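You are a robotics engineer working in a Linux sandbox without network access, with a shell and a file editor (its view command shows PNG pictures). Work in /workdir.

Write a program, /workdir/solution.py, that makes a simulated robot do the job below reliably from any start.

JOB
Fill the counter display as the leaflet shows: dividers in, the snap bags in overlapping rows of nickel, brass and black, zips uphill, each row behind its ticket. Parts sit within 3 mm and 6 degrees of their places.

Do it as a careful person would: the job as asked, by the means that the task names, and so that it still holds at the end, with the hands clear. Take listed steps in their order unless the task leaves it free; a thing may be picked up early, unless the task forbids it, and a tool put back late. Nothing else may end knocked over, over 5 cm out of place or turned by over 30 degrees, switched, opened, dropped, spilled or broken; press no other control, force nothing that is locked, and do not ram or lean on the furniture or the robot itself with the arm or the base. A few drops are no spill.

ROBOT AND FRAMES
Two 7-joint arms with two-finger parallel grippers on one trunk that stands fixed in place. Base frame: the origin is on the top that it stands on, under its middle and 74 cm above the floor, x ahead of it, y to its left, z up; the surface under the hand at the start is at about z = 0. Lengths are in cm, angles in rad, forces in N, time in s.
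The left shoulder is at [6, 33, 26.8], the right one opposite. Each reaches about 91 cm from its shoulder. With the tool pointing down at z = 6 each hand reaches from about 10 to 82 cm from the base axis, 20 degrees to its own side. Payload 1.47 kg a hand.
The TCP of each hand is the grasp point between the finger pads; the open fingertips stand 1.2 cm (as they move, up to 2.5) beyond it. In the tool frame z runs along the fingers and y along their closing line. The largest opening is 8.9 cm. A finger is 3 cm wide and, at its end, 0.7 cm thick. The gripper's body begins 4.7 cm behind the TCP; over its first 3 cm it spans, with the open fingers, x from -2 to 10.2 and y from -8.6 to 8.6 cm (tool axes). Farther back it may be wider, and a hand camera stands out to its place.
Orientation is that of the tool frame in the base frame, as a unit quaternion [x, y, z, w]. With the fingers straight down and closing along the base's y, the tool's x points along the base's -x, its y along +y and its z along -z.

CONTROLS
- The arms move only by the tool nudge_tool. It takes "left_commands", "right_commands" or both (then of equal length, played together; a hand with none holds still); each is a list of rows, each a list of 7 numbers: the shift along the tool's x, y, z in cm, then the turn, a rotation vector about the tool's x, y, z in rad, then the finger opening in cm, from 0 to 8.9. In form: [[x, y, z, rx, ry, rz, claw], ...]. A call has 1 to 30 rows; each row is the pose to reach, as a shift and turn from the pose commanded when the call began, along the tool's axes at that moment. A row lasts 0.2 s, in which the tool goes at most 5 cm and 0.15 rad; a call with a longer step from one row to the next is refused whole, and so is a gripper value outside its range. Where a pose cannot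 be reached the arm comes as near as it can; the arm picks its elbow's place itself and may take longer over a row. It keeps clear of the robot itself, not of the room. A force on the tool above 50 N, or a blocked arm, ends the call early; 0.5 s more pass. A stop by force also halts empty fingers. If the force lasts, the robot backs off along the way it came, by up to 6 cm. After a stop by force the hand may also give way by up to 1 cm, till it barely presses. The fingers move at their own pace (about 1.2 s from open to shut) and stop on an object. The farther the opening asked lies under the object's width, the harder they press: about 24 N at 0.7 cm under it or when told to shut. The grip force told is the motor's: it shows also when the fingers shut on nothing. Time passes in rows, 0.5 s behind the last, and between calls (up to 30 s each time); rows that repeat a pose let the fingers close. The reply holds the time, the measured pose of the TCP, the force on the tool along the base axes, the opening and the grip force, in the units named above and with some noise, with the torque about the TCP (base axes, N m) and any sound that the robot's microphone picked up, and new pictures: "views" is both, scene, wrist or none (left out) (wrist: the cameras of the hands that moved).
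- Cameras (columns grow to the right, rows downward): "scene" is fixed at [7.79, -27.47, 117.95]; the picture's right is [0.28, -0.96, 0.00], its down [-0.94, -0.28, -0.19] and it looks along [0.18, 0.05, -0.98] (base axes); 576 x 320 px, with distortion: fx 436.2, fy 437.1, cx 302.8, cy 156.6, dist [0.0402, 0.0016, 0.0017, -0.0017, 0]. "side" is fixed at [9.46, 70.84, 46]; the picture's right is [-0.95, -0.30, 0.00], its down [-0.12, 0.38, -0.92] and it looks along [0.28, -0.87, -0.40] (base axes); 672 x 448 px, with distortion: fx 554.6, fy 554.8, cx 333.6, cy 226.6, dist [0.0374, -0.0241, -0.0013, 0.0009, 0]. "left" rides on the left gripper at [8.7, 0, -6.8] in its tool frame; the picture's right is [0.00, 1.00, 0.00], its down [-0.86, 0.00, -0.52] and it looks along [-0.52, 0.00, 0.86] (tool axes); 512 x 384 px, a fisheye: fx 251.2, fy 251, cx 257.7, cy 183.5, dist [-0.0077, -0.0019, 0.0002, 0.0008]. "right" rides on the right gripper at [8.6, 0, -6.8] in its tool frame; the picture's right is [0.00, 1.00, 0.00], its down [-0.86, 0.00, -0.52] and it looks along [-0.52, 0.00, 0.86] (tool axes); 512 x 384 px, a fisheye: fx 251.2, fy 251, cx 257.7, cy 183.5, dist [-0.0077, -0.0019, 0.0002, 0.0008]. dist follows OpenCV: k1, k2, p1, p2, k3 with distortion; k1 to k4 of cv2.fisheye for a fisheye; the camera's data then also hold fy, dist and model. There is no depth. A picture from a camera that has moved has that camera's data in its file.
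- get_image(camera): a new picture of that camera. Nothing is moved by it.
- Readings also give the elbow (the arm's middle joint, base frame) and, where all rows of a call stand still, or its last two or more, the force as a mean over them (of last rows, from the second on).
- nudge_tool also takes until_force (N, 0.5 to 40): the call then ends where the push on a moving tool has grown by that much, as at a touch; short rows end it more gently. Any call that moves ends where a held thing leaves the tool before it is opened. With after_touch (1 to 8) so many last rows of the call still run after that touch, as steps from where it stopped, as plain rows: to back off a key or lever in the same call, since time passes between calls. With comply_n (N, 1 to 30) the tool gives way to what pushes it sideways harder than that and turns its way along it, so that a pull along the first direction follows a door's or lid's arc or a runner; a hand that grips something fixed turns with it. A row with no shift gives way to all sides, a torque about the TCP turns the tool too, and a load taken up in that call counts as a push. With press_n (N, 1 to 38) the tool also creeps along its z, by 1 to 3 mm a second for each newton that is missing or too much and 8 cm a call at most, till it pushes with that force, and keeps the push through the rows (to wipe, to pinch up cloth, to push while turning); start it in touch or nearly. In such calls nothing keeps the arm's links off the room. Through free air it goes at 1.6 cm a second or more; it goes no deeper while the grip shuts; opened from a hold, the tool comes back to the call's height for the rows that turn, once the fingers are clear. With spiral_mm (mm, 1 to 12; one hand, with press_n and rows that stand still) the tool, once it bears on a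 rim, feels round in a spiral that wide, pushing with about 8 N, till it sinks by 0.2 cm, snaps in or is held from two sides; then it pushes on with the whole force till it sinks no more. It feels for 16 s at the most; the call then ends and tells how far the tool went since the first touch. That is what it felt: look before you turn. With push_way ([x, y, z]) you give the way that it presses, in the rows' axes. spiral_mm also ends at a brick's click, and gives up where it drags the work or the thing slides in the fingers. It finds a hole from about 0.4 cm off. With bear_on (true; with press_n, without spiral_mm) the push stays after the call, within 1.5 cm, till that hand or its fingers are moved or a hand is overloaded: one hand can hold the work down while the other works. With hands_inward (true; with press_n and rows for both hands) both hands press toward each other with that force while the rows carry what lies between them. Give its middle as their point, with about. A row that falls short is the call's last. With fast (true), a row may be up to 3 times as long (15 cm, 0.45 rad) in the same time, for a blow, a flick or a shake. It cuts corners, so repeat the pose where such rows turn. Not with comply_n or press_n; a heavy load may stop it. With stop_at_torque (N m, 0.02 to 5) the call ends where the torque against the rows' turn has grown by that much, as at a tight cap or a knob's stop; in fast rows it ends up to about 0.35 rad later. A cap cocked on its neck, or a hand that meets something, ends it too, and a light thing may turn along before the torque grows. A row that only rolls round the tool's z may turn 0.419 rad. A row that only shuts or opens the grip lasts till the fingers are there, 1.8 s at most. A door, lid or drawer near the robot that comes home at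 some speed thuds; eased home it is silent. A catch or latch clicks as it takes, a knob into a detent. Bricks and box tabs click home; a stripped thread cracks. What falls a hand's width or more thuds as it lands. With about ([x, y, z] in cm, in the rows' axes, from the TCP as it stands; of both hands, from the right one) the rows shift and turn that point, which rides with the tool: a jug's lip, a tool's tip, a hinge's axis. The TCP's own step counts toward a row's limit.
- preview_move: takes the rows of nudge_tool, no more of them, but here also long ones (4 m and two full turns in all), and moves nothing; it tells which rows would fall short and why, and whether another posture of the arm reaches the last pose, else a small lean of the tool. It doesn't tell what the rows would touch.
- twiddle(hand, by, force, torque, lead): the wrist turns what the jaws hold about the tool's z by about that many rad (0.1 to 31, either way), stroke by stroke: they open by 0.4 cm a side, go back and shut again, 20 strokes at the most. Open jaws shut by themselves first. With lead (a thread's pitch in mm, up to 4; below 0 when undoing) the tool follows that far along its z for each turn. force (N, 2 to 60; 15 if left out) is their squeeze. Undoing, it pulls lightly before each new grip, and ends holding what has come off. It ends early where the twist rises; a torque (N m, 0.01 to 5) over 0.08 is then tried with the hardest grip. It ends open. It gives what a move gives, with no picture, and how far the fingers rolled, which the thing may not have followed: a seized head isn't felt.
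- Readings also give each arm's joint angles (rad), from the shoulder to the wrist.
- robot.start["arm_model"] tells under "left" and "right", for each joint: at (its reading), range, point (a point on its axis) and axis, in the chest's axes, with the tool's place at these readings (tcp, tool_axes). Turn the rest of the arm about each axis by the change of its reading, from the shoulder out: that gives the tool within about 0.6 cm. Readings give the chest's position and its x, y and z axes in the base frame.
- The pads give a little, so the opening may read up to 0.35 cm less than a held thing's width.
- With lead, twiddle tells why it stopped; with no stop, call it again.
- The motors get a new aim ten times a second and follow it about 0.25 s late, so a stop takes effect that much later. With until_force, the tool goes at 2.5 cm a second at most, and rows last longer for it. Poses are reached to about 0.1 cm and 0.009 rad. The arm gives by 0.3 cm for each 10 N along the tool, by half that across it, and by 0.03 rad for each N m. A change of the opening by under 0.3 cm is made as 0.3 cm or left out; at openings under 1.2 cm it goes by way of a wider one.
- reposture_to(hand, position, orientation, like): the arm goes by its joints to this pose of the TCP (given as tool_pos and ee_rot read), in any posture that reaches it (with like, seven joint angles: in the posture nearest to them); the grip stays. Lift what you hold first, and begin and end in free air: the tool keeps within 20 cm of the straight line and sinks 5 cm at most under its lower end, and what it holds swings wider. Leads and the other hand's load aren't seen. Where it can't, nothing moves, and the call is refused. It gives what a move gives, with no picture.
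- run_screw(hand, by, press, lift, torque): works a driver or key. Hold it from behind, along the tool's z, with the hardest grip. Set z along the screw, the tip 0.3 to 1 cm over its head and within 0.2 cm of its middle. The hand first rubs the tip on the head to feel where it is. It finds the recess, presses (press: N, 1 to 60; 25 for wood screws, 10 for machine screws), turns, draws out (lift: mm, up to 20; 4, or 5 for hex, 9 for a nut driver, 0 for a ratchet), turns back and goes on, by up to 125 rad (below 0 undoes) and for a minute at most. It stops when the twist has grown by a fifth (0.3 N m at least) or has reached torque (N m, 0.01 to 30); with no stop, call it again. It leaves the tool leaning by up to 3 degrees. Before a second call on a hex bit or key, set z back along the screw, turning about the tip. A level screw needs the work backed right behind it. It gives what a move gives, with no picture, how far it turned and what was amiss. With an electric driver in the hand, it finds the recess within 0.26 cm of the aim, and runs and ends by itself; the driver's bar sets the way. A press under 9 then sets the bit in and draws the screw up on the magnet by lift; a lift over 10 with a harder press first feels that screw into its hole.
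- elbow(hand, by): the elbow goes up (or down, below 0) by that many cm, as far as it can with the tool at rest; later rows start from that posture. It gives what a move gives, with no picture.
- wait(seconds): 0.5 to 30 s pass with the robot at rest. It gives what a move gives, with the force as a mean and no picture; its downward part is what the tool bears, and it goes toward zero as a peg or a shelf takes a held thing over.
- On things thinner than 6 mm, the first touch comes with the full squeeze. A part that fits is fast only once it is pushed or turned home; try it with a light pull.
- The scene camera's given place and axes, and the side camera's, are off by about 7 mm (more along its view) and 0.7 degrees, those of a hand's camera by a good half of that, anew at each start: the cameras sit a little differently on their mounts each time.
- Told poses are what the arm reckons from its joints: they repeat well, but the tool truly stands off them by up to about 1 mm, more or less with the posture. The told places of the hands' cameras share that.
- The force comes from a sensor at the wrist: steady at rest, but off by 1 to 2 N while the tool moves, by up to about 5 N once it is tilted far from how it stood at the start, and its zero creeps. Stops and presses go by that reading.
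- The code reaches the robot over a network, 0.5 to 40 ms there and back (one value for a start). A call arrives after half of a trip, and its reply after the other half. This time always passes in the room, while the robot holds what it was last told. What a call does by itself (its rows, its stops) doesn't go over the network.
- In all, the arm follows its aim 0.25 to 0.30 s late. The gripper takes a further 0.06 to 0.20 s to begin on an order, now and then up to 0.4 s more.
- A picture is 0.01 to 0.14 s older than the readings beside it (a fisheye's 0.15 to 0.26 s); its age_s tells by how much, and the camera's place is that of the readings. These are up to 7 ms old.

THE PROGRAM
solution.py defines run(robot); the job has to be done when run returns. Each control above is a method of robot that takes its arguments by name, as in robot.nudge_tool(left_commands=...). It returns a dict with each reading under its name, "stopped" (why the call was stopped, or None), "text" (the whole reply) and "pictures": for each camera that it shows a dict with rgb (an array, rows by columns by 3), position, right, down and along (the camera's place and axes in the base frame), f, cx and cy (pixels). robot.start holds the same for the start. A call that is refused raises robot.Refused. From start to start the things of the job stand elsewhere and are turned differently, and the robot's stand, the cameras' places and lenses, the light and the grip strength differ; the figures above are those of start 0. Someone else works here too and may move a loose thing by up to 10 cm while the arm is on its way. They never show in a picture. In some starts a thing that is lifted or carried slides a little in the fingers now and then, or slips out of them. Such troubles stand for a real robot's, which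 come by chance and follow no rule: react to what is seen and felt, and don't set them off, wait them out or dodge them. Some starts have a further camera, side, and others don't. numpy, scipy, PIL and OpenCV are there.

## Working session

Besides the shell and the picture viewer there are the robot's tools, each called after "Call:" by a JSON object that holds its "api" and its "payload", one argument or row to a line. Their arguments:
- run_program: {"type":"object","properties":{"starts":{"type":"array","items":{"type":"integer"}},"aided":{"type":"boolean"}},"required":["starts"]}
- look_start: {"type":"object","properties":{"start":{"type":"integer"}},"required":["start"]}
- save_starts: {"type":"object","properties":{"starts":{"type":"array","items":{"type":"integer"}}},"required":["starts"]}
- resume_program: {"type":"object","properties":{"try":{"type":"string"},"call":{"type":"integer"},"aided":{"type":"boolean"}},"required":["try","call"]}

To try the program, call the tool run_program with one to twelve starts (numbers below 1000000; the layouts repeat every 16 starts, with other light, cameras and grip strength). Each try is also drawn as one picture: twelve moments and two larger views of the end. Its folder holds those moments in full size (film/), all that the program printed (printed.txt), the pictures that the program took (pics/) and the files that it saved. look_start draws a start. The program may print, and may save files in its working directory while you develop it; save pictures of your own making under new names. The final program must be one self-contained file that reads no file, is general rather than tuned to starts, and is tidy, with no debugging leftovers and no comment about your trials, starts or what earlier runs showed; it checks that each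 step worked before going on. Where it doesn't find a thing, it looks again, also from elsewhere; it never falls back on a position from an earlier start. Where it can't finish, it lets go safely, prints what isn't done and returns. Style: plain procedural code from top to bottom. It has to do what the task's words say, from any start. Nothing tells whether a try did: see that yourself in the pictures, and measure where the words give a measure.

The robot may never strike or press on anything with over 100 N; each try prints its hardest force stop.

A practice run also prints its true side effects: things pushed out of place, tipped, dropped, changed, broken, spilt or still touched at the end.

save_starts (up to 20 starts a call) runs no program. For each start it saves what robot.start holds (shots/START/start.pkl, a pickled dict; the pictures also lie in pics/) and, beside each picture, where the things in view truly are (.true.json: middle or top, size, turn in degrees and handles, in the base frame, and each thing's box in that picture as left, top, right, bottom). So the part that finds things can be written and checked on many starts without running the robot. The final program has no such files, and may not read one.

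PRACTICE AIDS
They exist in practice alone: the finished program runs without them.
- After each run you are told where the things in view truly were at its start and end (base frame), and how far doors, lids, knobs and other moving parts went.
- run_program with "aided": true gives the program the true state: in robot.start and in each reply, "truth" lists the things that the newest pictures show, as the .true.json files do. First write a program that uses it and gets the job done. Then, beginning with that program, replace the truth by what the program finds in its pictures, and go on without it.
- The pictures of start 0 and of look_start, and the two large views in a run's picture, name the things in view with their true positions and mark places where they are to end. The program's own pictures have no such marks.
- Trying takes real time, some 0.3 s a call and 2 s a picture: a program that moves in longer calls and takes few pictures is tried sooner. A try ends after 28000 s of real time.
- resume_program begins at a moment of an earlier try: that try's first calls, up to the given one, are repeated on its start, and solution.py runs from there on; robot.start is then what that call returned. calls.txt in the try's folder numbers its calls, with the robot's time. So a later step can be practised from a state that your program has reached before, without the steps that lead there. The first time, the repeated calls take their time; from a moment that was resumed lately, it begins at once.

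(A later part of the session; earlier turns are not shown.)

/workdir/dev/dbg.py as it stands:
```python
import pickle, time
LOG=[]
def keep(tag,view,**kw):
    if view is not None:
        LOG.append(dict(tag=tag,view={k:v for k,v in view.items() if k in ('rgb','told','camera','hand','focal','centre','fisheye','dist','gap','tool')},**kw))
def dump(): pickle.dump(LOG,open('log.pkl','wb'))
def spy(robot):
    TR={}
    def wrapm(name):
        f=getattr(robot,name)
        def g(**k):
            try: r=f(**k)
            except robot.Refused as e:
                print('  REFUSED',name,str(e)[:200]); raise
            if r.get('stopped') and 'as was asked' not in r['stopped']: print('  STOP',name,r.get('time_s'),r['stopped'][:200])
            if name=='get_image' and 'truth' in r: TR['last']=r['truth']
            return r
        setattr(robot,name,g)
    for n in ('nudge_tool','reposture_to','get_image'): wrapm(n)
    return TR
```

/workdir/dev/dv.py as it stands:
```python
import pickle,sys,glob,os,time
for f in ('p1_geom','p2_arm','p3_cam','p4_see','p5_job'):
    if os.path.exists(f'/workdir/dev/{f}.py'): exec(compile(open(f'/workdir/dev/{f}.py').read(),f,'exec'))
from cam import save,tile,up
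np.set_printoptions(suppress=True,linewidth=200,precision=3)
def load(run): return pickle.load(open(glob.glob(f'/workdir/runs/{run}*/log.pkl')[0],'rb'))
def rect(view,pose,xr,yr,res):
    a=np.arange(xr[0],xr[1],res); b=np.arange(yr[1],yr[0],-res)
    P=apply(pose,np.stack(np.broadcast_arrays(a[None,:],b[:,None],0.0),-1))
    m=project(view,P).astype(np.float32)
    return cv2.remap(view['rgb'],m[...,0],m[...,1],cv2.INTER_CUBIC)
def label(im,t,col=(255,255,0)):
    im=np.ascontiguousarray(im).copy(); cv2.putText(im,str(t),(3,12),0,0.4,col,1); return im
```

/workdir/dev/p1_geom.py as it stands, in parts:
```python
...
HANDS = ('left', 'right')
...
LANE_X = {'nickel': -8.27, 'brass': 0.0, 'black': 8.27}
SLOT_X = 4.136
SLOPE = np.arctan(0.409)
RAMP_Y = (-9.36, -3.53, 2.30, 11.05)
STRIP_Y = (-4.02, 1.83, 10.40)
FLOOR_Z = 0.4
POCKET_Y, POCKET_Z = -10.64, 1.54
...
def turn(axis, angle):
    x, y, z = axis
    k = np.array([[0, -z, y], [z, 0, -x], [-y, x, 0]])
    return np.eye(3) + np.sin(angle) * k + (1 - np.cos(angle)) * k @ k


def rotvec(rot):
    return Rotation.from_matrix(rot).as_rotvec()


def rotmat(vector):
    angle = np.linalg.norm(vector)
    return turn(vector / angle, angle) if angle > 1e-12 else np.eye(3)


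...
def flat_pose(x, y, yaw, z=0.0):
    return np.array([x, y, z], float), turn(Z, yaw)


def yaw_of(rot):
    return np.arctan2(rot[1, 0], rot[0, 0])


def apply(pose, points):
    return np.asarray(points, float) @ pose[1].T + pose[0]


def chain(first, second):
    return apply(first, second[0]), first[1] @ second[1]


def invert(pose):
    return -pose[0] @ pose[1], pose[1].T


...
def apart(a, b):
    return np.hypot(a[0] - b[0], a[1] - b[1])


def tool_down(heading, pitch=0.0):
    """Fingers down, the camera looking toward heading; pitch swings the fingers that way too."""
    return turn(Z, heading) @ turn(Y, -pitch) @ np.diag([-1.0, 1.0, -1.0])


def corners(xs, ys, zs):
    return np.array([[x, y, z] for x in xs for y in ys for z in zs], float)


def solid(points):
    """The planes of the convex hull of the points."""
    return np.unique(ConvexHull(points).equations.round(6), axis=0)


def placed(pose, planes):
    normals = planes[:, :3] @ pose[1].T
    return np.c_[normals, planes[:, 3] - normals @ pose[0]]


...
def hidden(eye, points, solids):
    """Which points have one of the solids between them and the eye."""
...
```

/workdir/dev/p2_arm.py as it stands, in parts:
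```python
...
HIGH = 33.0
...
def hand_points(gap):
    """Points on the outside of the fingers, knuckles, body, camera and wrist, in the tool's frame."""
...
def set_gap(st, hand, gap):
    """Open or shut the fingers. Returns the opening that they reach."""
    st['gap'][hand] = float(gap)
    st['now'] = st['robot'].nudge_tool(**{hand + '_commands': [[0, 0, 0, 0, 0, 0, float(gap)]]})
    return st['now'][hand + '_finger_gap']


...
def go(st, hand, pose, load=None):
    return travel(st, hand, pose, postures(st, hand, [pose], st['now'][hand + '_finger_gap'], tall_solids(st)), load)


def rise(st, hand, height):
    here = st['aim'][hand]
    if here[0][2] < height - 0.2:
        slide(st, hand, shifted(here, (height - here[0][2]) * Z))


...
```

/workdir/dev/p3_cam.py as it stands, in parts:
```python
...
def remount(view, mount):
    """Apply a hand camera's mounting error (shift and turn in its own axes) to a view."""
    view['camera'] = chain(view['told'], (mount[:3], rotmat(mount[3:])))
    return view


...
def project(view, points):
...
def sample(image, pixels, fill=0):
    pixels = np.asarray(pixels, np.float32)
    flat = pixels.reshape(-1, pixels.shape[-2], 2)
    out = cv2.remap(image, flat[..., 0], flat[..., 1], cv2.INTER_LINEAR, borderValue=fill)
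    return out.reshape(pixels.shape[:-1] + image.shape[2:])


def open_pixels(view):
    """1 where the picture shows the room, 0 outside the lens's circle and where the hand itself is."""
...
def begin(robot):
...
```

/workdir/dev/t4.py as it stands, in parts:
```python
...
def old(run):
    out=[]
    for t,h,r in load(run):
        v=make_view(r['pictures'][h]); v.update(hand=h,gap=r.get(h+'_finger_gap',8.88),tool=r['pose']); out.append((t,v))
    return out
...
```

View /workdir/v/u.png

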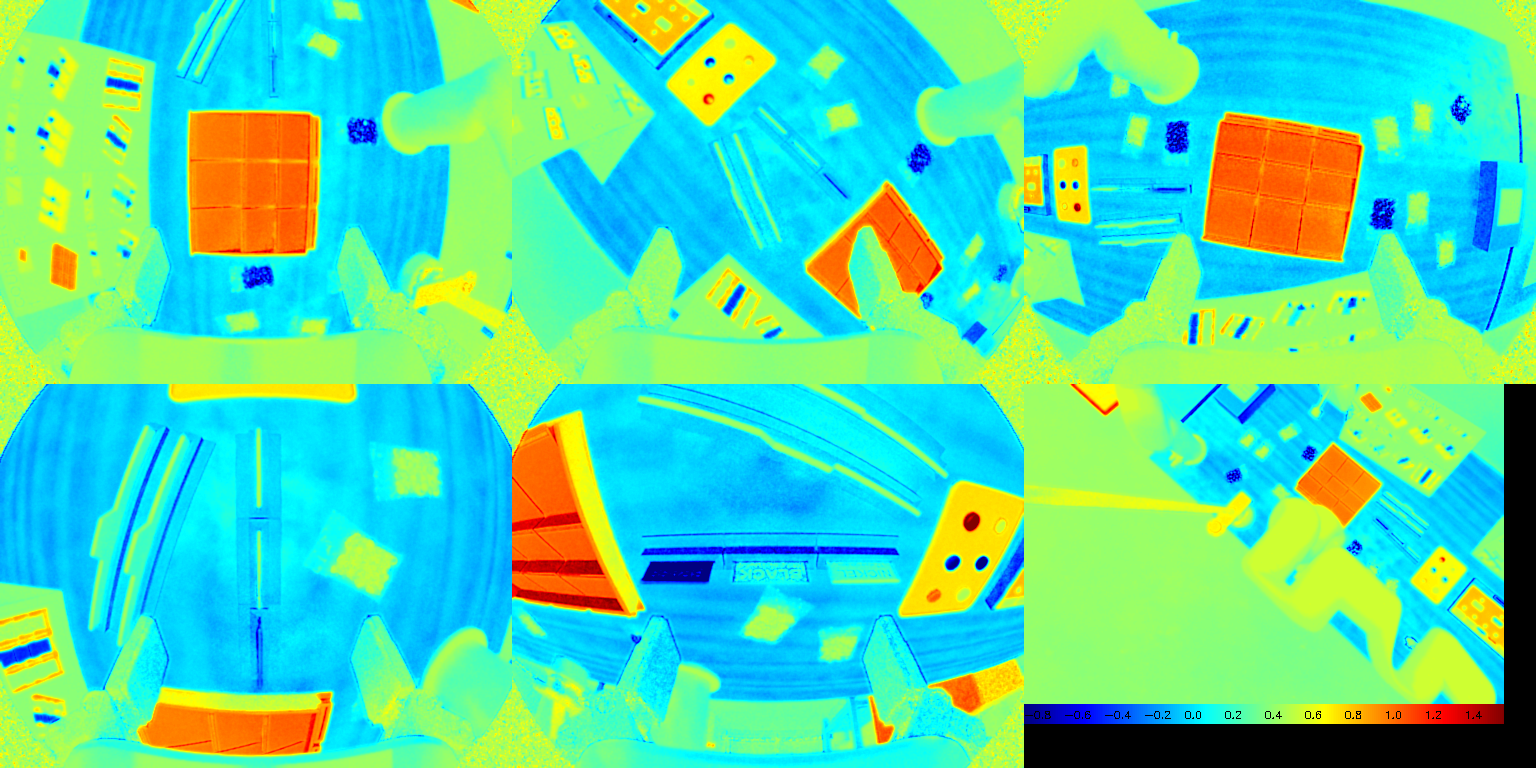

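```bash
cd /workdir/dev; cat > p4_see.py <<'EOF'
# ---------------------------------------------------------------- finding things in pictures

# Layers of a picture: three measures, then colour classes that run from 0 to 1.
LIGHT, HAZE, TINT, BLUE, YELLOW, GREY, WOOD, WHITE = range(8)
PART_COLOUR = {'nickel': GREY, 'brass': YELLOW, 'black': GREY}


def ramp(values, low, high):
    return np.clip((values - low) / (high - low), 0, 1)


def layers(view):
    """The picture's colours, judged against the table's wood so that light and colour cast drop out."""
    if 'layers' not in view:
        rgb = cv2.GaussianBlur(view['rgb'].astype(np.float32), (0, 0), 0.6)
        tint = np.log((rgb[..., 2] + 6) / (rgb[..., 0] + 6))
        lit = (open_pixels(view) > 0) & (rgb.sum(2) > 120) & (rgb.max(2) < 250)
        counts, bins = np.histogram(tint[lit], 70, (-1.0, -0.3))
        likely = ndimage.gaussian_filter1d(counts + 1.0, 3) * np.exp(-((bins[1:] + 0.6) / 0.2) ** 2)
        tint -= bins[np.argmax(likely)]
        table = rgb[lit & (np.abs(tint) < 0.06)]
        wood = np.median(table, axis=0) if len(table) > 200 else np.array([155.0, 124.0, 84.0])
        light = rgb.sum(2) / wood.sum()
        haze = rgb[..., 2] / wood[2] - rgb[..., 0] / wood[0]
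        grey = ramp(tint, 0.15, 0.35) * ramp(tint, 0.85, 0.7)
        view['layers'] = np.dstack([0.7 * np.sqrt(light), 0.5 * haze, 0.4 * tint, ramp(tint, 0.8, 0.95),
                                    ramp(haze, -0.06, -0.2) * ramp(tint, -0.1, -0.3), grey,
                                    ramp(np.abs(tint), 0.3, 0.17), ramp(haze, 0.1, 0.5) * grey]).astype(np.float32)
    return view['layers']


def in_sight(view, points, blockers):
    pixels = project(view, points)
    return pixels, (sample(open_pixels(view), pixels) > 0.99) & ~hidden(view['camera'][0], points, blockers)


def pattern(*groups):
    """A template from groups of (points, layer, weight of the whole group)."""
    return (np.vstack([g[0] for g in groups]), np.concatenate([[g[1]] * len(g[0]) for g in groups]),
            np.concatenate([[g[2] / len(g[0])] * len(g[0]) for g in groups]))


def outline(half_x, half_y, z, step):
    xs, ys = (np.linspace(-h, h, int(2 * h / step) + 2) for h in (half_x, half_y))
    return np.r_[corners(xs, (-half_y, half_y), (z,)), corners((-half_x, half_x), ys[1:-1], (z,))]


def search(views, template, low, high, cell, yaws, blockers=(), count=1, spacing=3.0):
    """The best places and turns of a template on the table between two corners, as (score, pose)."""
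    points, kinds, weights = template
    pad = int(np.hypot(points[:, 0], points[:, 1]).max() / cell) + 2
    xs, ys = (np.arange(low[i] - pad * cell, high[i] + pad * cell, cell) for i in (0, 1))
    coarse = corners(xs[::4], ys[::4], (2.0,)).reshape(len(xs[::4]), -1, 3)
    clear = [cv2.resize((~hidden(v['camera'][0], coarse, blockers)).astype(np.float32), (len(ys), len(xs)))
             for v in views]
    maps = {}
    for z in np.unique(points[:, 2]):
        grid = np.stack(np.broadcast_arrays(xs[:, None], ys[None, :], z), -1)
        totals, shares = dict.fromkeys(kinds[points[:, 2] == z], 0.0), 0.003
        for view, free in zip(views, clear):
            pixels = project(view, grid).astype(np.float32)
            nearness = (30 / np.linalg.norm(grid - view['camera'][0], axis=-1)) ** 3
            share = (sample(open_pixels(view), pixels) * free * nearness).astype(np.float32)
            shares = shares + share
            for kind in totals:
                totals[kind] = totals[kind] + share * sample(np.ascontiguousarray(layers(view)[..., kind]), pixels)
        maps.update({(z, kind): total / shares for kind, total in totals.items()})
    rows, cols = len(xs) - 2 * pad, len(ys) - 2 * pad
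    best, best_yaw = np.full((rows, cols), -9.0, np.float32), np.zeros((rows, cols))
    for yaw in yaws:
        score = np.zeros((rows, cols), np.float32)
        steps = (points @ turn(Z, yaw).T / cell).round().astype(int) + pad
        for (i, j, _), z, kind, weight in zip(steps, points[:, 2], kinds, weights):
            score += np.float32(weight) * maps[z, kind][i:i + rows, j:j + cols]
        best_yaw[score > best] = yaw
        best = np.maximum(best, score)
    found = []
    for _ in range(count):
        i, j = np.unravel_index(np.argmax(best), best.shape)
        found.append((float(best[i, j]), flat_pose(xs[pad + i], ys[pad + j], best_yaw[i, j])))
        near = np.hypot(*np.meshgrid(np.arange(rows) - i, np.arange(cols) - j, indexing='ij')) * cell < spacing
        best[near] = -9
    return found


def edge(a, b, across, layer, pieces, band=0.0, seen_from=(0, 0, 0)):
    """Rows for a straight edge, brighter toward across; or, with band, a dark (below 0: bright) stripe that half wide."""
    ends = np.linspace(a, b, pieces + 1)
    return np.array([[*ends[i], *ends[i + 1], *across, *seen_from, layer, band] for i in range(pieces)], float)


def measure(view, pose, edges, reach, blockers):
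    """Where a picture shows the edges: their middles, the pixels found, the pixel normals and the contrasts."""
    middle = (edges[:, :3] + edges[:, 3:6]) / 2
    eye = apply(invert(pose), view['camera'][0])
    facing = (((eye - middle) * edges[:, 9:12]).sum(1) > 1.3) | ~edges[:, 9:12].any(1)
    line, seen = in_sight(view, apply(pose, np.linspace(edges[:, :3], edges[:, 3:6], 7, axis=1)), blockers)
    along = line[:, -1] - line[:, 0]
    length = np.linalg.norm(along, axis=1)
    normal = along[:, ::-1] * [-1, 1] / (length[:, None] + 1e-9)
    scale = ((project(view, apply(pose, middle + 0.1 * edges[:, 6:9])) - line[:, 3]) * normal).sum(1) / 0.1
    use = facing & seen[:, 1:-1].all(1) & (length > 1.5) & (np.abs(scale) > 2.5)
    if not use.any():
        return np.zeros((0, 3)), np.zeros((0, 2)), np.zeros((0, 2)), np.zeros(0)
    line, normal, band = line[use], (normal * np.sign(scale)[:, None])[use], edges[use, 13]
    half, index = np.maximum(np.abs(scale[use] * band), 0.9), np.arange(use.sum())
    steps = np.arange(-reach, reach + 0.01, 0.25)
    image = np.ascontiguousarray(layers(view)[..., :3])

    def profile(offset):
        spots = line[:, :, None] + ((steps + offset[:, None])[:, None, :, None] * normal[:, None, None])
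        spots = spots.astype(np.float32).reshape(len(index), -1, 2)
        values = cv2.remap(image, spots[..., 0], spots[..., 1], cv2.INTER_CUBIC, borderMode=cv2.BORDER_REPLICATE)
        return values.reshape(len(index), 7, len(steps), 3).mean(1)[index, :, edges[use, 12].astype(int)]

    one = np.ones(len(index))
    stripe = (profile(half + 1) - profile(half - 1) + profile(-half - 1) - profile(1 - half)) / 2
    response = np.where(band[:, None] == 0, profile(one) - profile(-one), stripe * np.sign(band)[:, None])
    top = np.argmax(response, 1)
    k = np.clip(top, 1, len(steps) - 2)
    before, peak, after = (response[index, k + d] for d in (-1, 0, 1))
    offset = steps[k] + 0.25 * np.clip((before - after) / (2 * (before - 2 * peak + after) - 1e-9), -1, 1)
    return middle[use], line[:, 3] + offset[:, None] * normal, normal, np.where(top == k, peak, 0)


def fit(views, pose, edges, blockers, reaches, slack, faint=0.02, own=(), mount=None):
    """Fit a thing's edges to pictures; slack is how far each of its six coordinates may go.

    With mount, the hand camera's mounting error is fitted too. Returns the pose, the share of the edges in sight
    that agree with it, and their number."""
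    first, values = pose, np.zeros(6) if mount is None else np.r_[np.zeros(6), mount]
    slack = np.r_[slack, [0.3] * 3, [0.008] * 3][:len(values)]

    def misses(values):
        pose = chain(first, (values[:3], rotmat(values[3:6])))
        if mount is not None:
            for view in views:
                remount(view, values[6:])
        return pose, np.concatenate([((project(view, apply(pose, middle)) - pixel) * normal).sum(1)
                                     for view, (middle, pixel, normal, _) in zip(views, found)])

    def cost(values):
        miss = misses(values)[1][strong] / width
        return np.r_[np.sign(miss) * np.sqrt(np.log1p(miss ** 2)) * max(width / 0.3, 1), values / slack]

    for reach in reaches:
        found = [measure(view, pose, edges, reach, list(blockers) + [placed(pose, s) for s in own]) for view in views]
        strong, width = np.concatenate([f[3] for f in found]) > faint, reach / 5
        if strong.sum() < 3:
            return pose, 0.0, 0
        values = least_squares(cost, values, x_scale=slack, max_nfev=10).x
        pose, miss = misses(values)
    agree = strong & (np.abs(miss) < 1)
    if mount is not None:
        mount[:] = values[6:]
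    return pose, agree.mean(), int(agree.sum())


# ---------------------------------------------------------------- the things

def ramp_z(tier, y):
    return FLOOR_Z + (y - RAMP_Y[tier]) * np.tan(SLOPE)


def display_edges():
    rows = []
    for side in (-1, 1):
        x = side * SLOT_X
        for tier, (near, far, pieces) in enumerate([(-7, -3.9, 3), (-1.2, 1.9, 3), (4.6, 10.2, 5)]):
            rows.append(edge([x, near, ramp_z(tier, near)], [x, far, ramp_z(tier, far)], X, LIGHT, pieces, 0.205))
        rows.append(edge([side * 12.5, -9, 3.2], [side * 12.5, 8, 3.2], -side * X, HAZE, 10, 0, -side * X))
        rows.append(edge([side * 12.5, -9, 0], [side * 12.5, 11, 0], Z, HAZE, 10, 0, side * X))
    for x in LANE_X.values():
        for tier, y in enumerate(STRIP_Y):
            z = ramp_z(tier, y)
            rows.append(edge([x - 3.3, y, z], [x + 3.3, y, z], [0, -0.93, -0.37], LIGHT, 4))
        rows.append(edge([x - 2.6, POCKET_Y, POCKET_Z], [x + 2.6, POCKET_Y, POCKET_Z], Y, LIGHT, 4, 0.24))
    rows.append(edge([-12, 11.35, 4.6], [12, 11.35, 4.6], -Y, HAZE, 12, 0, -Y))
    rows.append(edge([-12, 11.35, 0], [12, 11.35, 0], Z, HAZE, 12, 0, Y))
    rows.append(edge([-12, -11.35, 0], [12, -11.35, 0], Z, HAZE, 12, 0, -Y))
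    return np.vstack(rows)


def display_solids():
    boxes = [((-12.45, 12.45), (-11.3, 11.3), (0, 0.35)), ((-12.45, 12.45), (11.1, 11.3), (0, 4.55)),
             ((-12.45, 12.45), (-9.5, -9.3), (0, 3.15)), ((-12.45, -12.25), (-9.5, 11.3), (0, 3.15)),
             ((12.25, 12.45), (-9.5, 11.3), (0, 3.15))]
    ramps = [[[x, y, z] for x in (-12.2, 12.2) for y in RAMP_Y[k:k + 2] for z in (0, ramp_z(k, y) - 0.05)]
             for k in range(3)]
    return [solid(corners(*box)) for box in boxes] + [solid(np.array(points)) for points in ramps]


DISPLAY_EDGES, DISPLAY_SOLIDS = display_edges(), display_solids()
DISPLAY_PATTERN = pattern((outline(11.7, 10.4, 3.0, 2.0), BLUE, 1), (outline(13.6, 12.4, 3.0, 2.0), BLUE, -1))
LEAFLET = solid(np.array([[x, y, z] for x in (-21, 21) for y, z in ((-9.65, 0), (5, 26.5), (9.65, 0))]))
LEAFLET_PATTERN = pattern(
    (corners(np.linspace(-20, 20, 15), (-8.8,), (0.5,)), WOOD, -0.4),
    (np.array([[x, -9.4 + 0.553 * z, z] for x in (-20, -10, 0, 10, 20) for z in (4, 9, 16, 24)]), WOOD, -0.6),
    (corners(np.linspace(-20, 20, 15), (-10.8,), (0.5,)), WOOD, 0.6),
    (np.array([[x, -9.4 + 0.553 * z, z] for x in (-22.2, 22.2) for z in (0.5, 4, 9)]), WOOD, 0.4))
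PILE_PATTERNS = {colour: pattern((np.r_[outline(1.9, 2.5, 1.0, 0.8), outline(0.9, 1.3, 1.0, 1.2)], colour, 1),
                                 (outline(2.9, 3.5, 1.0, 0.8), colour, -1)) for colour in (GREY, YELLOW)}
DIVIDER_TOP = np.r_[corners(np.r_[-9.6:-2.6:8j, 2.6:9.6:8j], (0,), (3.2,)), corners((-1.2, -0.4, 0.4, 1.2), (0,), (5.0,))]
DIVIDER_PATTERN = pattern((DIVIDER_TOP, WHITE, 1.15), (DIVIDER_TOP + 0.9 * Y, WHITE, -0.6), (DIVIDER_TOP - 0.9 * Y, WHITE, -0.6),
                          (corners((-11.2, -10.6, 10.6, 11.2), (0,), (3.2,)), WHITE, -0.3))
TICKET_PATTERNS = {colour: pattern((corners(np.linspace(-2.6, 2.6, 7), (0,), (2.4, 3.1, 3.8)), colour, 1),
                                   (corners(np.linspace(-2.6, 2.6, 5), (-1.2, 1.2), (3.1,)), colour, -0.6),
                                   (corners((-3.7, 3.7), (0,), (2.4, 3.1, 3.8)), colour, -0.6))
                   for colour in (GREY, YELLOW)}
EOF
cat > t5.py <<'EOF'
from dv import *
def truths(L):
    T={}
    for e in L:
        for t in e.get('truth') or []: T[(t['name'],tuple(np.round(t['centre'][:2],0)))]=t
    return list(T.values())
def near(T,p):
    t=min(T,key=lambda t:apart(t['centre'],p[0])); return '%s d=%.1f yaw %.0f/%.0f'%(t['name'],apart(t['centre'],p[0]),np.degrees(yaw_of(p[1])),t['yaw'])
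if __name__=='__main__':
  for run,y0 in(('007_start24',0),('007_start19',75)):
    L=load(run); T=truths(L); V=[e['view'] for e in L if e['tag']=='survey']
    lo,hi=np.array([0,-70+y0]),np.array([60,32+y0])
    for name,tp,cell,yaws,n,sp in(('disp',DISPLAY_PATTERN,0.5,np.radians(np.arange(0,180,3)),2,10),('leaf',LEAFLET_PATTERN,0.7,np.radians(np.arange(0,360,4)),3,30),
        ('pileG',PILE_PATTERNS[GREY],0.3,np.radians(np.arange(0,180,15)),9,4),('pileY',PILE_PATTERNS[YELLOW],0.3,np.radians(np.arange(0,180,15)),5,4),
        ('div',DIVIDER_PATTERN,0.2,np.radians(np.arange(0,180,2)),5,2.5),('tickG',TICKET_PATTERNS[GREY],0.2,np.radians(np.arange(0,180,6)),6,4),('tickY',TICKET_PATTERNS[YELLOW],0.2,np.radians(np.arange(0,180,6)),3,4)):
        t0=time.time(); g=25*(name=='leaf')
        F=search(V,tp,lo-g,hi+g,cell,yaws,count=n,spacing=sp); print(name,'%.1fs'%(time.time()-t0))
        for s,p in F: print('   %.2f'%s,p[0][:2].round(1),near(T,p))
EOF
python3 t5.py
```

```text
disp 0.4s
   0.73 [ 37.5 -20.5] counter display d=0.9 yaw 90/-91
   0.27 [ 38.  -10.5] brass snap bag d=7.8 yaw 87/-85
leaf 0.2s
   0.86 [ 66.7 -22.9] counter display leaflet d=1.3 yaw -92/-92
   0.66 [ 57.6 -90.8] green snap cap d=37.9 yaw -88/-90
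   0.58 [ 7.9 31. ] brass snap bag d=14.3 yaw 44/-65
pileG 0.0s
   0.92 [40.2  8.6] nickel snap bag d=0.6 yaw 105/-74
   0.90 [ 18.9 -57.4] nickel snap bag d=0.4 yaw 90/-85
   0.87 [25.2 10.4] black snap bag d=0.3 yaw 90/-96
   0.86 [42.3 19.4] black snap bag d=1.0 yaw 60/-114
   0.64 [ 24.6 -47.8] black snap bag d=0.5 yaw 90/-117
   0.60 [18.  -2.8] nickel snap bag d=1.5 yaw 90/-85
   0.58 [59.7 -5.5] counter display leaflet d=20.0 yaw 0/-92
   0.55 [ 59.4 -43. ] row divider d=15.0 yaw 90/-23
   0.47 [0.9 1.7] nickel snap bag d=17.7 yaw 135/-85
pileY 0.0s
   0.72 [36.9 -2.8] brass snap bag d=0.6 yaw 90/-85
   0.66 [ 17.7 -30.7] brass snap bag d=0.1 yaw 90/-91
   0.61 [13.8 17.3] brass snap bag d=0.9 yaw 105/-65
   0.33 [30.  25.7] stock carton d=9.4 yaw 90/-90
   0.31 [37.2 25.7] stock carton d=6.3 yaw 90/-90
div 0.5s
   1.00 [ 43.8 -49.6] row divider d=0.5 yaw 68/-23
   0.97 [ 47. -51.] row divider d=0.3 yaw 68/-23
   0.65 [ 42.8 -52. ] row divider d=2.5 yaw 66/-23
   0.65 [ 44.8 -47.2] row divider d=2.8 yaw 66/-23
   0.56 [ 48.8 -18.2] counter display d=12.4 yaw 90/-91
tickG 0.2s
   0.84 [ 34. -56.] nickel ticket d=0.5 yaw 90/-90
   0.80 [34.  31.4] stock carton d=3.1 yaw 114/-90
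   0.79 [ 41. -56.] row divider d=6.8 yaw 72/-23
   0.74 [40.6  7. ] nickel snap bag d=1.6 yaw 18/-74
   0.72 [ 47.6 -50. ] row divider d=1.3 yaw 78/-23
   0.69 [ 46.4 -43. ] row divider d=7.3 yaw 66/-23
tickY 0.2s
   0.64 [37.4 -3.2] brass snap bag d=0.5 yaw 18/-85
   0.62 [15.4 17. ] brass snap bag d=1.7 yaw 72/-65
   0.47 [ 59.4 -39. ] counter display leaflet d=16.5 yaw 0/-92
disp 0.2s
   0.83 [28.5 55.5] counter display d=0.8 yaw 78/-99
   0.28 [30.  65.5] brass snap bag d=9.7 yaw 78/-97
leaf 0.2s
   0.84 [58.3 53.5] counter display leaflet d=0.8 yaw -80/-78
   0.62 [-20.1  76.6] black snap bag d=35.8 yaw 88/-94
   0.61 [82.1  0.3] sample board leaflet d=36.4 yaw -92/-90
pileG 0.0s
   0.90 [32.4 81.8] nickel snap bag d=0.9 yaw 90/-85
   0.85 [42.6 91.1] black snap bag d=0.8 yaw 105/102
   0.84 [18.3 74.6] nickel snap bag d=0.8 yaw 105/-78
   0.82 [14.7 82.7] black snap bag d=0.5 yaw 90/-94
   0.78 [17.1 26.6] black snap bag d=1.0 yaw 75/-106
   0.60 [54.  72.2] counter display leaflet d=18.4 yaw 0/-78
   0.57 [54.3 34.7] row divider d=17.6 yaw 0/7
   0.57 [48.  71.6] brass snap bag d=14.2 yaw 105/-97
   0.57 [ 6.6 21.2] nickel snap bag d=1.5 yaw 90/91
pileY 0.0s
   0.82 [18.9 35.9] brass snap bag d=0.9 yaw 90/-95
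   0.78 [33.3 74.3] brass snap bag d=0.8 yaw 90/-97
   0.75 [11.7 93.5] brass snap bag d=0.1 yaw 45/-132
   0.37 [58.5 37.7] counter display leaflet d=16.6 yaw 105/-78
   0.25 [ 25.2 102.5] stock carton d=8.2 yaw 90/-90
div 0.5s
   0.85 [38.6 26. ] row divider d=0.4 yaw 98/7
   0.72 [35.2 25. ] row divider d=0.5 yaw 98/7
   0.61 [38.2 28.8] row divider d=2.9 yaw 98/7
   0.56 [39. 23.] row divider d=3.0 yaw 98/7
   0.54 [34.8 28. ] row divider d=2.6 yaw 98/7
tickG 0.2s
   0.74 [37.8 32.4] row divider d=6.5 yaw 102/7
   0.71 [54.4 32.6] row divider d=16.8 yaw 174/7
   0.68 [12.2 32.4] brass snap bag d=8.3 yaw 66/-95
   0.62 [28.2 19. ] nickel ticket d=0.4 yaw 90/-90
   0.60 [58.4 33.2] row divider d=20.7 yaw 174/7
   0.58 [39.4 20. ] row divider d=6.0 yaw 102/7
tickY 0.3s
   0.92 [57.  38.6] counter display leaflet d=15.8 yaw 24/-78
   0.68 [28.6 34.6] brass ticket d=0.2 yaw 96/-90
   0.61 [19.  36.4] brass snap bag d=1.1 yaw 162/-95
```

```bash
cd /workdir/dev; cat > e8.py <<'EOF'
def pv(st,h,poses):
    rows=[]
    for pose in poses:
        sh,rot=chain(invert(st['aim'][h]),pose); rows.append([*map(float,sh),*map(float,rotvec(rot)),st['gap'][h]])
    r=st['robot'].preview_move(**{h+'_commands':rows}); return r
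def run(robot):
    np.set_printoptions(suppress=True,linewidth=200)
    st=begin(robot); h='right'
    for x in HANDS: rise(st,x,HIGH)
    st['surveyed']=True
    D=flat_pose(26.7,-21.3,np.radians(-95)); set_gap(st,h,1.2)
    go(st,h,(np.array([30,-28,16.]),tool_down(1.5)))
    first=True
    for flip in (0,np.pi):
        for lean in (0,20,30,40,50):
          for off in (0,1.5):
            heading=np.radians(-95)+flip   # camera looks along display +x (flip 0)
            pitch=np.radians(lean)*(1 if flip==0 else -1)
            R=tool_down(heading,pitch); tip=apply(D,[8.27-off,POCKET_Y,3.4]); P=(tip-2.4*R[:,2],R)
            t0=time.time(); r=pv(st,h,[P])
            if first: print({k:v for k,v in r.items() if k!='pictures'}); first=False
            room=min(np.hypot(*(apply(P,hand_points(1.2))-st['arms'][h]['base'])[:,:2].T))
            print(round(flip),lean,off,'mine %.1f'%room,'%.1fs'%(time.time()-t0),r['text'][:330].replace('\n',' | '))
EOF
cat p1_geom.py p2_arm.py p3_cam.py dbg.py e8.py > ../solution.py
```

```text
(no output)
```

Call:
{"api": "run_program", "payload": {
  "starts": [13],
  "aided": true
}}

```text
start 13: the program ran to its end; ended at 5 s after 23 calls; force stops 0; side effects: none; picture: runs/010_start13/film.png
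truly, at the start (base frame, cm): counter display middle [26.7, -21.3, 2.3], turned -95.0 degrees; nickel snap bag middle [22.8, -1.0, 0.9], turned -108.0 degrees; nickel snap bag middle [44.9, 9.7, 0.9], turned -84.0 degrees; nickel snap bag middle [13.3, -57.6, 0.9], turned -110.0 degrees; brass snap bag middle [23.8, 17.5, 0.9], turned -121.0 degrees; brass snap bag middle [34.4, 2.2, 0.9], turned 173.0 degrees; brass snap bag middle [20.5, -39.5, 0.9], turned -82.0 degrees; black snap bag middle [11.0, 5.5, 0.9], turned -76.0 degrees; black snap bag middle [40.2, 17.8, 0.9], turned -90.0 degrees; black snap bag middle [20.2, -47.6, 0.9], turned -86.0 degrees; row divider middle [40.7, -49.1, 2.7], turned -5.0 degrees; row divider middle [44.3, -49.4, 2.7], turned -5.0 degrees; nickel ticket middle [33.5, -55.8, 2.2], turned -90.0 degrees; brass ticket middle [33.5, -40.2, 2.2], turned -90.0 degrees; black ticket middle [33.5, -48.0, 2.2], turned -90.0 degrees; white snap cap middle [27.8, -72.6, 0.9], turned -90.0 degrees
truly, at the end (base frame, cm): counter display middle [26.7, -21.3, 2.3], turned -95.0 degrees; nickel snap bag middle [22.8, -1.0, 0.9], turned -108.0 degrees; nickel snap bag middle [44.9, 9.7, 0.9], turned -84.0 degrees; nickel snap bag middle [13.3, -57.6, 0.9], turned -110.0 degrees; brass snap bag middle [23.8, 17.5, 0.9], turned -121.0 degrees; brass snap bag middle [34.4, 2.2, 0.9], turned 173.0 degrees; brass snap bag middle [20.5, -39.5, 0.9], turned -82.0 degrees; black snap bag middle [11.0, 5.5, 0.9], turned -76.0 degrees; black snap bag middle [40.2, 17.8, 0.9], turned -90.0 degrees; black snap bag middle [20.2, -47.6, 0.9], turned -86.0 degrees; row divider middle [40.7, -49.1, 2.7], turned -5.0 degrees; row divider middle [44.3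, -49.4, 2.7], turned -5.0 degrees; nickel ticket middle [33.5, -55.8, 2.2], turned -90.0 degrees; brass ticket middle [33.5, -40.2, 2.2], turned -90.0 degrees; black ticket middle [33.5, -48.0, 2.2], turned -90.0 degrees; ticket rest middle [33.5, -48.0, 0.8], turned -90.0 degrees
': [0.3, 20.0, 4.6], 'yaw': -5.0, 'tilt': 0, 'foot_top_z': [0.4, 5.0]}, {'name': 'row divider', 'centre': [44.3, -49.4, 2.7], 'size': [0.3, 20.0, 4.6], 'yaw': -5.0, 'tilt': 0, 'foot_top_z': [0.4, 5.0]}, {'name': 'nickel ticket', 'centre': [33.5, -55.8, 2.2], 'size': [6.0, 0.2, 3.6], 'yaw': -90.0, 'tilt': 0, 'foot_top_z': [0.4, 4.0]}, {'name': 'brass ticket', 'centre': [33.5, -40.2, 2.2], 'size': [6.0, 0.2, 3.6], 'yaw': -90.0, 'tilt': 0, 'foot_top_z': [0.4, 4.0]}, {'name': 'black ticket', 'centre': [33.5, -48.0, 2.2], 'size': [6.0, 0.2, 3.6], 'yaw': -90.0, 'tilt': 0, 'foot_top_z': [0.4, 4.0]}, {'name': 'ticket rest', 'centre': [33.5, -48.0, 0.8], 'size': [23.4, 4.0, 1.6], 'yaw': -90.0, 'tilt': 0, 'foot_top_z': [0.0, 1.6]}]}
0 0 0 mine 3.4 1.8s right hand would fall short: row 1 (row 1: joint 2, 4 at its end (1 is at the shoulder); short by 5.6 cm and 0.942 rad; no clear posture reaches the last pose from here)
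0 0 1.5 mine 3.7 0.9s right hand would fall short: row 1 (row 1: joint 2, 4 at its end (1 is at the shoulder); short by 5.2 cm and 0.908 rad; no clear posture reaches the last pose from here; it does with the tool turned by [0.017, 0.262, 0.0] rad about the base axes)
0 20 0 mine 6.4 0.2s every row is in reach
0 20 1.5 mine 7.8 0.2s every row is in reach
0 30 0 mine 7.6 0.2s every row is in reach
0 30 1.5 mine 9.0 0.2s every row is in reach
0 40 0 mine 8.6 0.2s every row is in reach
0 40 1.5 mine 9.4 0.2s every row is in reach
0 50 0 mine 8.7 0.2s every row is in reach
0 50 1.5 mine 9.5 0.2s every row is in reach
3 0 0 mine 3.4 0.4s right hand would fall short: row 1 (row 1: joint 2, 4 at its end (1 is at the shoulder); short by 5.7 cm and 0.0 rad; no clear posture reaches the last pose from here)
3 0 1.5 mine 3.7 0.4s right hand would fall short: row 1 (row 1: joint 2, 4 at its end (1 is at the shoulder); short by 5.2 cm and 0.0 rad; no clear posture reaches the last pose from here; it does with the tool turned by [-0.262, 0.017, 0.0] rad about the base axes)
3 20 0 mine 6.4 0.4s right hand would fall short: row 1 (row 1: joint 4, 7 at its end (1 is at the shoulder); short by 2.2 cm and 0.052 rad; another posture of the arm reaches the last pose)
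3 20 1.5 mine 7.1 0.5s every row is in reach
3 30 0 mine 7.1 0.5s every row is in reach
3 30 1.5 mine 7.3 0.2s every row is in reach
3 40 0 mine 7.6 0.2s every row is in reach
3 40 1.5 mine 8.3 0.2s every row is in reach
3 50 0 mine 8.7 0.2s every row is in reach
3 50 1.5 mine 9.5 0.2s every row is in reach
```

```bash
cd /workdir; cat runs/010_start13/printed.txt | cut -c1-700
```

```text
{'stopped': None, 'text': 'right hand would fall short: row 1 (row 1: joint 2, 4 at its end (1 is at the shoulder); short by 5.6 cm and 0.942 rad; no clear posture reaches the last pose from here)', 'right hand would fall short': 'row 1 (row 1: joint 2, 4 at its end (1 is at the shoulder); short by 5.6 cm and 0.942 rad; no clear posture reaches the last pose from here)', 'truth': [{'name': 'counter display', 'centre': [26.7, -21.3, 2.3], 'size': [25.0, 22.7, 4.6], 'yaw': -95.0, 'tilt': 0, 'foot_top_z': [0.0, 4.6]}, {'name': 'nickel snap bag', 'centre': [22.8, -1.0, 0.9], 'size': [5.1, 8.8, 1.7], 'yaw': -108.0, 'tilt': 1, 'foot_top_z': [-0.1, 1.8]}, {'name': 'nickel snap bag', 'centre': [44.9
0 0 0 mine 3.4 1.8s right hand would fall short: row 1 (row 1: joint 2, 4 at its end (1 is at the shoulder); short by 5.6 cm and 0.942 rad; no clear posture reaches the last pose from here)
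0 0 1.5 mine 3.7 0.9s right hand would fall short: row 1 (row 1: joint 2, 4 at its end (1 is at the shoulder); short by 5.2 cm and 0.908 rad; no clear posture reaches the last pose from here; it does with the tool turned by [0.017, 0.262, 0.0] rad about the base axes)
0 20 0 mine 6.4 0.2s every row is in reach
0 20 1.5 mine 7.8 0.2s every row is in reach
0 30 0 mine 7.6 0.2s every row is in reach
0 30 1.5 mine 9.0 0.2s every row is in reach
0 40 0 mine 8.6 0.2s every row is in reach
0 40 1.5 mine 9.4 0.2s every row is in reach
0 50 0 mine 8.7 0.2s every row is in reach
0 50 1.5 mine 9.5 0.2s every row is in reach
3 0 0 mine 3.4 0.4s right hand would fall short: row 1 (row 1: joint 2, 4 at its end (1 is at the shoulder); short by 5.7 cm and 0.0 rad; no clear posture reaches the last pose from here)
3 0 1.5 mine 3.7 0.4s right hand would fall short: row 1 (row 1: joint 2, 4 at its end (1 is at the shoulder); short by 5.2 cm and 0.0 rad; no clear posture reaches the last pose from here; it does with the tool turned by [-0.262, 0.017, 0.0] rad about the base axes)
3 20 0 mine 6.4 0.4s right hand would fall short: row 1 (row 1: joint 4, 7 at its end (1 is at the shoulder); short by 2.2 cm and 0.052 rad; another posture of the arm reaches the last pose)
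3 20 1.5 mine 7.1 0.5s every row is in reach
3 30 0 mine 7.1 0.5s every row is in reach
3 30 1.5 mine 7.3 0.2s every row is in reach
3 40 0 mine 7.6 0.2s every row is in reach
3 40 1.5 mine 8.3 0.2s every row is in reach
3 50 0 mine 8.7 0.2s every row is in reach
3 50 1.5 mine 9.5 0.2s every row is in reach
```

```bash
cd /workdir/dev; cat > t6.py <<'EOF'
from t4 import *
V=[v for t,v in old('004_start8') if t=='disp']
D0=flat_pose(36.7,-20.9,np.radians(-91))
SL=[1,1,0.1,0.003,0.003,0.1]
m=np.zeros(6); t0=time.time()
D,sh,n=fit(V,D0,DISPLAY_EDGES,[],(8,5,3,2),SL,own=DISPLAY_SOLIDS,mount=m)
print(D[0],np.degrees(rotvec(D[1])),sh,n,m,time.time()-t0)
E=DISPLAY_EDGES; mid=(E[:,:3]+E[:,3:6])/2
R={}
for i,v in enumerate(V):
    P,sh,n=fit([v],D,E,[],(3,2),SL,own=DISPLAY_SOLIDS)
    d=chain(invert(D),P); e=apply(invert(D),v['camera'][0]); ax=v['camera'][1][:,2]@D[1]
    print(i,'eye',e.round(0),'ax',ax.round(1),'d',d[0].round(3),np.degrees(rotvec(d[1])).round(2),'%.2f'%sh,n)
    M,px,nr,c=measure(v,P,E,2,[placed(P,s) for s in DISPLAY_SOLIDS])
    miss=((project(v,apply(P,M))-px)*nr).sum(1)
    for a,b,cc in zip(M,miss,c):
        k=E[np.argmin(np.linalg.norm(mid-a,axis=1))]
        key=('band%.2f'%k[13] if k[13] else 'strip%.0f'%k[1] if k[12]==0 else 'sil',tuple(k[6:9].round(0)),tuple(k[9:12]))
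        R.setdefault(key,[]).append((b,cc))
for k,r in R.items():
    r=np.array(r); g=r[:,1]>0.02
    print([k[0],np.array(k[1]),np.array(k[2])],len(r),'strong %.2f'%g.mean(),'contrast %.3f'%np.median(r[:,1]),'bias %.2f'%np.median(r[g,0]),'mad %.2f'%np.median(np.abs(r[g,0]-np.median(r[g,0]))))
pickle.dump((D,m),open('cal8.pkl','wb'))
for sub in ([0,1,2],[0,3,6,9],[1,5,10,15],[4,8,12,16]):
    m2=np.zeros(6)
    for v in V: remount(v,m2)
    P,sh,n=fit([V[i] for i in sub],D0,E,[],(8,5,3,2),SL,own=DISPLAY_SOLIDS,mount=m2); print(sub,chain(invert(D),P)[0],m2-m)
EOF
python3 t6.py
```

```text
[ 36.621 -20.745   0.229] [ -0.312   0.202 -91.09 ] 0.8002392344497608 1338 [-0.125  0.208  0.241  0.001  0.005  0.005] 2.199643611907959
0 eye [-1. -3. 29.] ax [ 0.   0.1 -1. ] d [-0.075 -0.032  0.008] [-0.03  0.15  0.  ] 0.97 90
1 eye [-3. -0. 29.] ax [ 0.1  0.  -1. ] d [ 0.007  0.101 -0.034] [ 0.23 -0.09 -0.25] 0.93 85
2 eye [-13.  -0.  23.] ax [ 0.5  0.  -0.9] d [ 0.04   0.032 -0.136] [ 0.19 -0.1   0.19] 1.00 83
3 eye [-10.  -7.  19.] ax [ 0.5  0.  -0.9] d [-0.075 -0.168  0.067] [-0.16  0.19  0.12] 0.91 83
4 eye [-10.   5.  19.] ax [ 0.5  0.  -0.9] d [0.034 0.    0.009] [ 0.11 -0.03 -0.09] 1.00 81
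5 eye [-9.  9. 23.] ax [ 0.4 -0.4 -0.9] d [ 0.051 -0.004 -0.013] [ 0.23 -0.1   0.04] 1.00 86
6 eye [-0.  2. 29.] ax [ 0.  -0.1 -1. ] d [ 0.009 -0.011 -0.088] [0.4  0.   0.07] 0.86 78
7 eye [ 0. 13. 23.] ax [ 0.  -0.5 -0.9] d [ 0.044  0.048 -0.078] [ 0.41  0.03 -0.13] 0.90 65
8 eye [-4.  2. 20.] ax [ 0.  -0.4 -0.9] d [-0.089 -0.157  0.089] [ 0.38 -0.08  0.07] 1.00 61
9 eye [ 4.  2. 20.] ax [ 0.  -0.4 -0.9] d [ 0.119 -0.036 -0.061] [ 0.21  0.26 -0.13] 0.87 53
10 eye [ 4. 11. 20.] ax [ 0.  -0.4 -0.9] d [-0.028 -0.071 -0.042] [ 0.17  0.18 -0.  ] 0.92 56
11 eye [ 9.  9. 23.] ax [-0.4 -0.4 -0.9] d [0.079 0.027 0.047] [ 0.13 -0.07  0.01] 0.95 81
12 eye [ 3. -0. 29.] ax [-0.1 -0.  -1. ] d [-0.009  0.029  0.043] [ 0.    0.29 -0.01] 1.00 89
13 eye [10. -7. 19.] ax [-0.5 -0.  -0.9] d [ 0.042  0.01  -0.012] [0.01 0.1  0.08] 0.92 81
14 eye [10.  5. 19.] ax [-0.5 -0.  -0.9] d [ 0.07  -0.092  0.037] [0.02 0.06 0.06] 0.99 80
15 eye [ 9. -9. 23.] ax [-0.4  0.4 -0.9] d [0.006 0.061 0.037] [-0.11  0.1   0.08] 0.99 92
16 eye [ 0. -3. 29.] ax [-0.   0.1 -1. ] d [ 0.048  0.016 -0.097] [-0.21  0.03 -0.08] 0.93 82
17 eye [ -4. -12.  20.] ax [-0.   0.2 -1. ] d [ 0.05   0.003 -0.062] [ 0.1  -0.02 -0.05] 0.96 44
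18 eye [  4. -12.  20.] ax [-0.   0.2 -1. ] d [ 0.059  0.124 -0.116] [ 0.12 -0.12 -0.05] 0.77 37
19 eye [  4. -18.  19.] ax [-0.   0.5 -0.9] d [-0.094 -0.039  0.074] [-0.33  0.28  0.02] 0.93 80
20 eye [ 4.  1. 20.] ax [-0.   0.2 -1. ] d [-0.081 -0.027 -0.048] [-0.08  0.04  0.04] 0.85 72
['band0.20', array([1., 0., 0.]), array([0., 0., 0.])] 416 strong 0.98 contrast 0.213 bias 0.00 mad 0.14
['sil', array([1., 0., 0.]), array([1., 0., 0.])] 156 strong 1.00 contrast 0.345 bias 0.79 mad 0.29
['sil', array([-1., -0., -0.]), array([-1., -0., -0.])] 163 strong 0.93 contrast 0.338 bias 0.69 mad 0.23
['strip-4', array([ 0., -1., -0.]), array([0., 0., 0.])] 233 strong 1.00 contrast 0.183 bias 0.05 mad 0.09
['strip2', array([ 0., -1., -0.]), array([0., 0., 0.])] 231 strong 1.00 contrast 0.180 bias -0.01 mad 0.10
['strip10', array([ 0., -1., -0.]), array([0., 0., 0.])] 175 strong 1.00 contrast 0.182 bias -0.02 mad 0.08
['band0.24', array([0., 1., 0.]), array([0., 0., 0.])] 139 strong 0.98 contrast 0.159 bias -0.24 mad 0.16
['sil', array([-0., -1., -0.]), array([-0., -1., -0.])] 133 strong 1.00 contrast 0.342 bias -0.16 mad 0.12
['sil', array([0., 0., 1.]), array([-0., -1., -0.])] 12 strong 1.00 contrast 0.212 bias 0.05 mad 0.12
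[0, 1, 2] [ 0.078 -0.05  -0.057] [ 0.364  0.043  0.029 -0.001 -0.018  0.012]
[0, 3, 6, 9] [-0.002 -0.038 -0.124] [-0.268 -0.132  0.058 -0.005  0.009 -0.003]
[1, 5, 10, 15] [0.006 0.052 0.079] [ 0.29  -0.073 -0.098 -0.003 -0.012  0.01 ]
[4, 8, 12, 16] [-0.038  0.007  0.134] [ 0.012 -0.217 -0.181 -0.008  0.001 -0.013]
```

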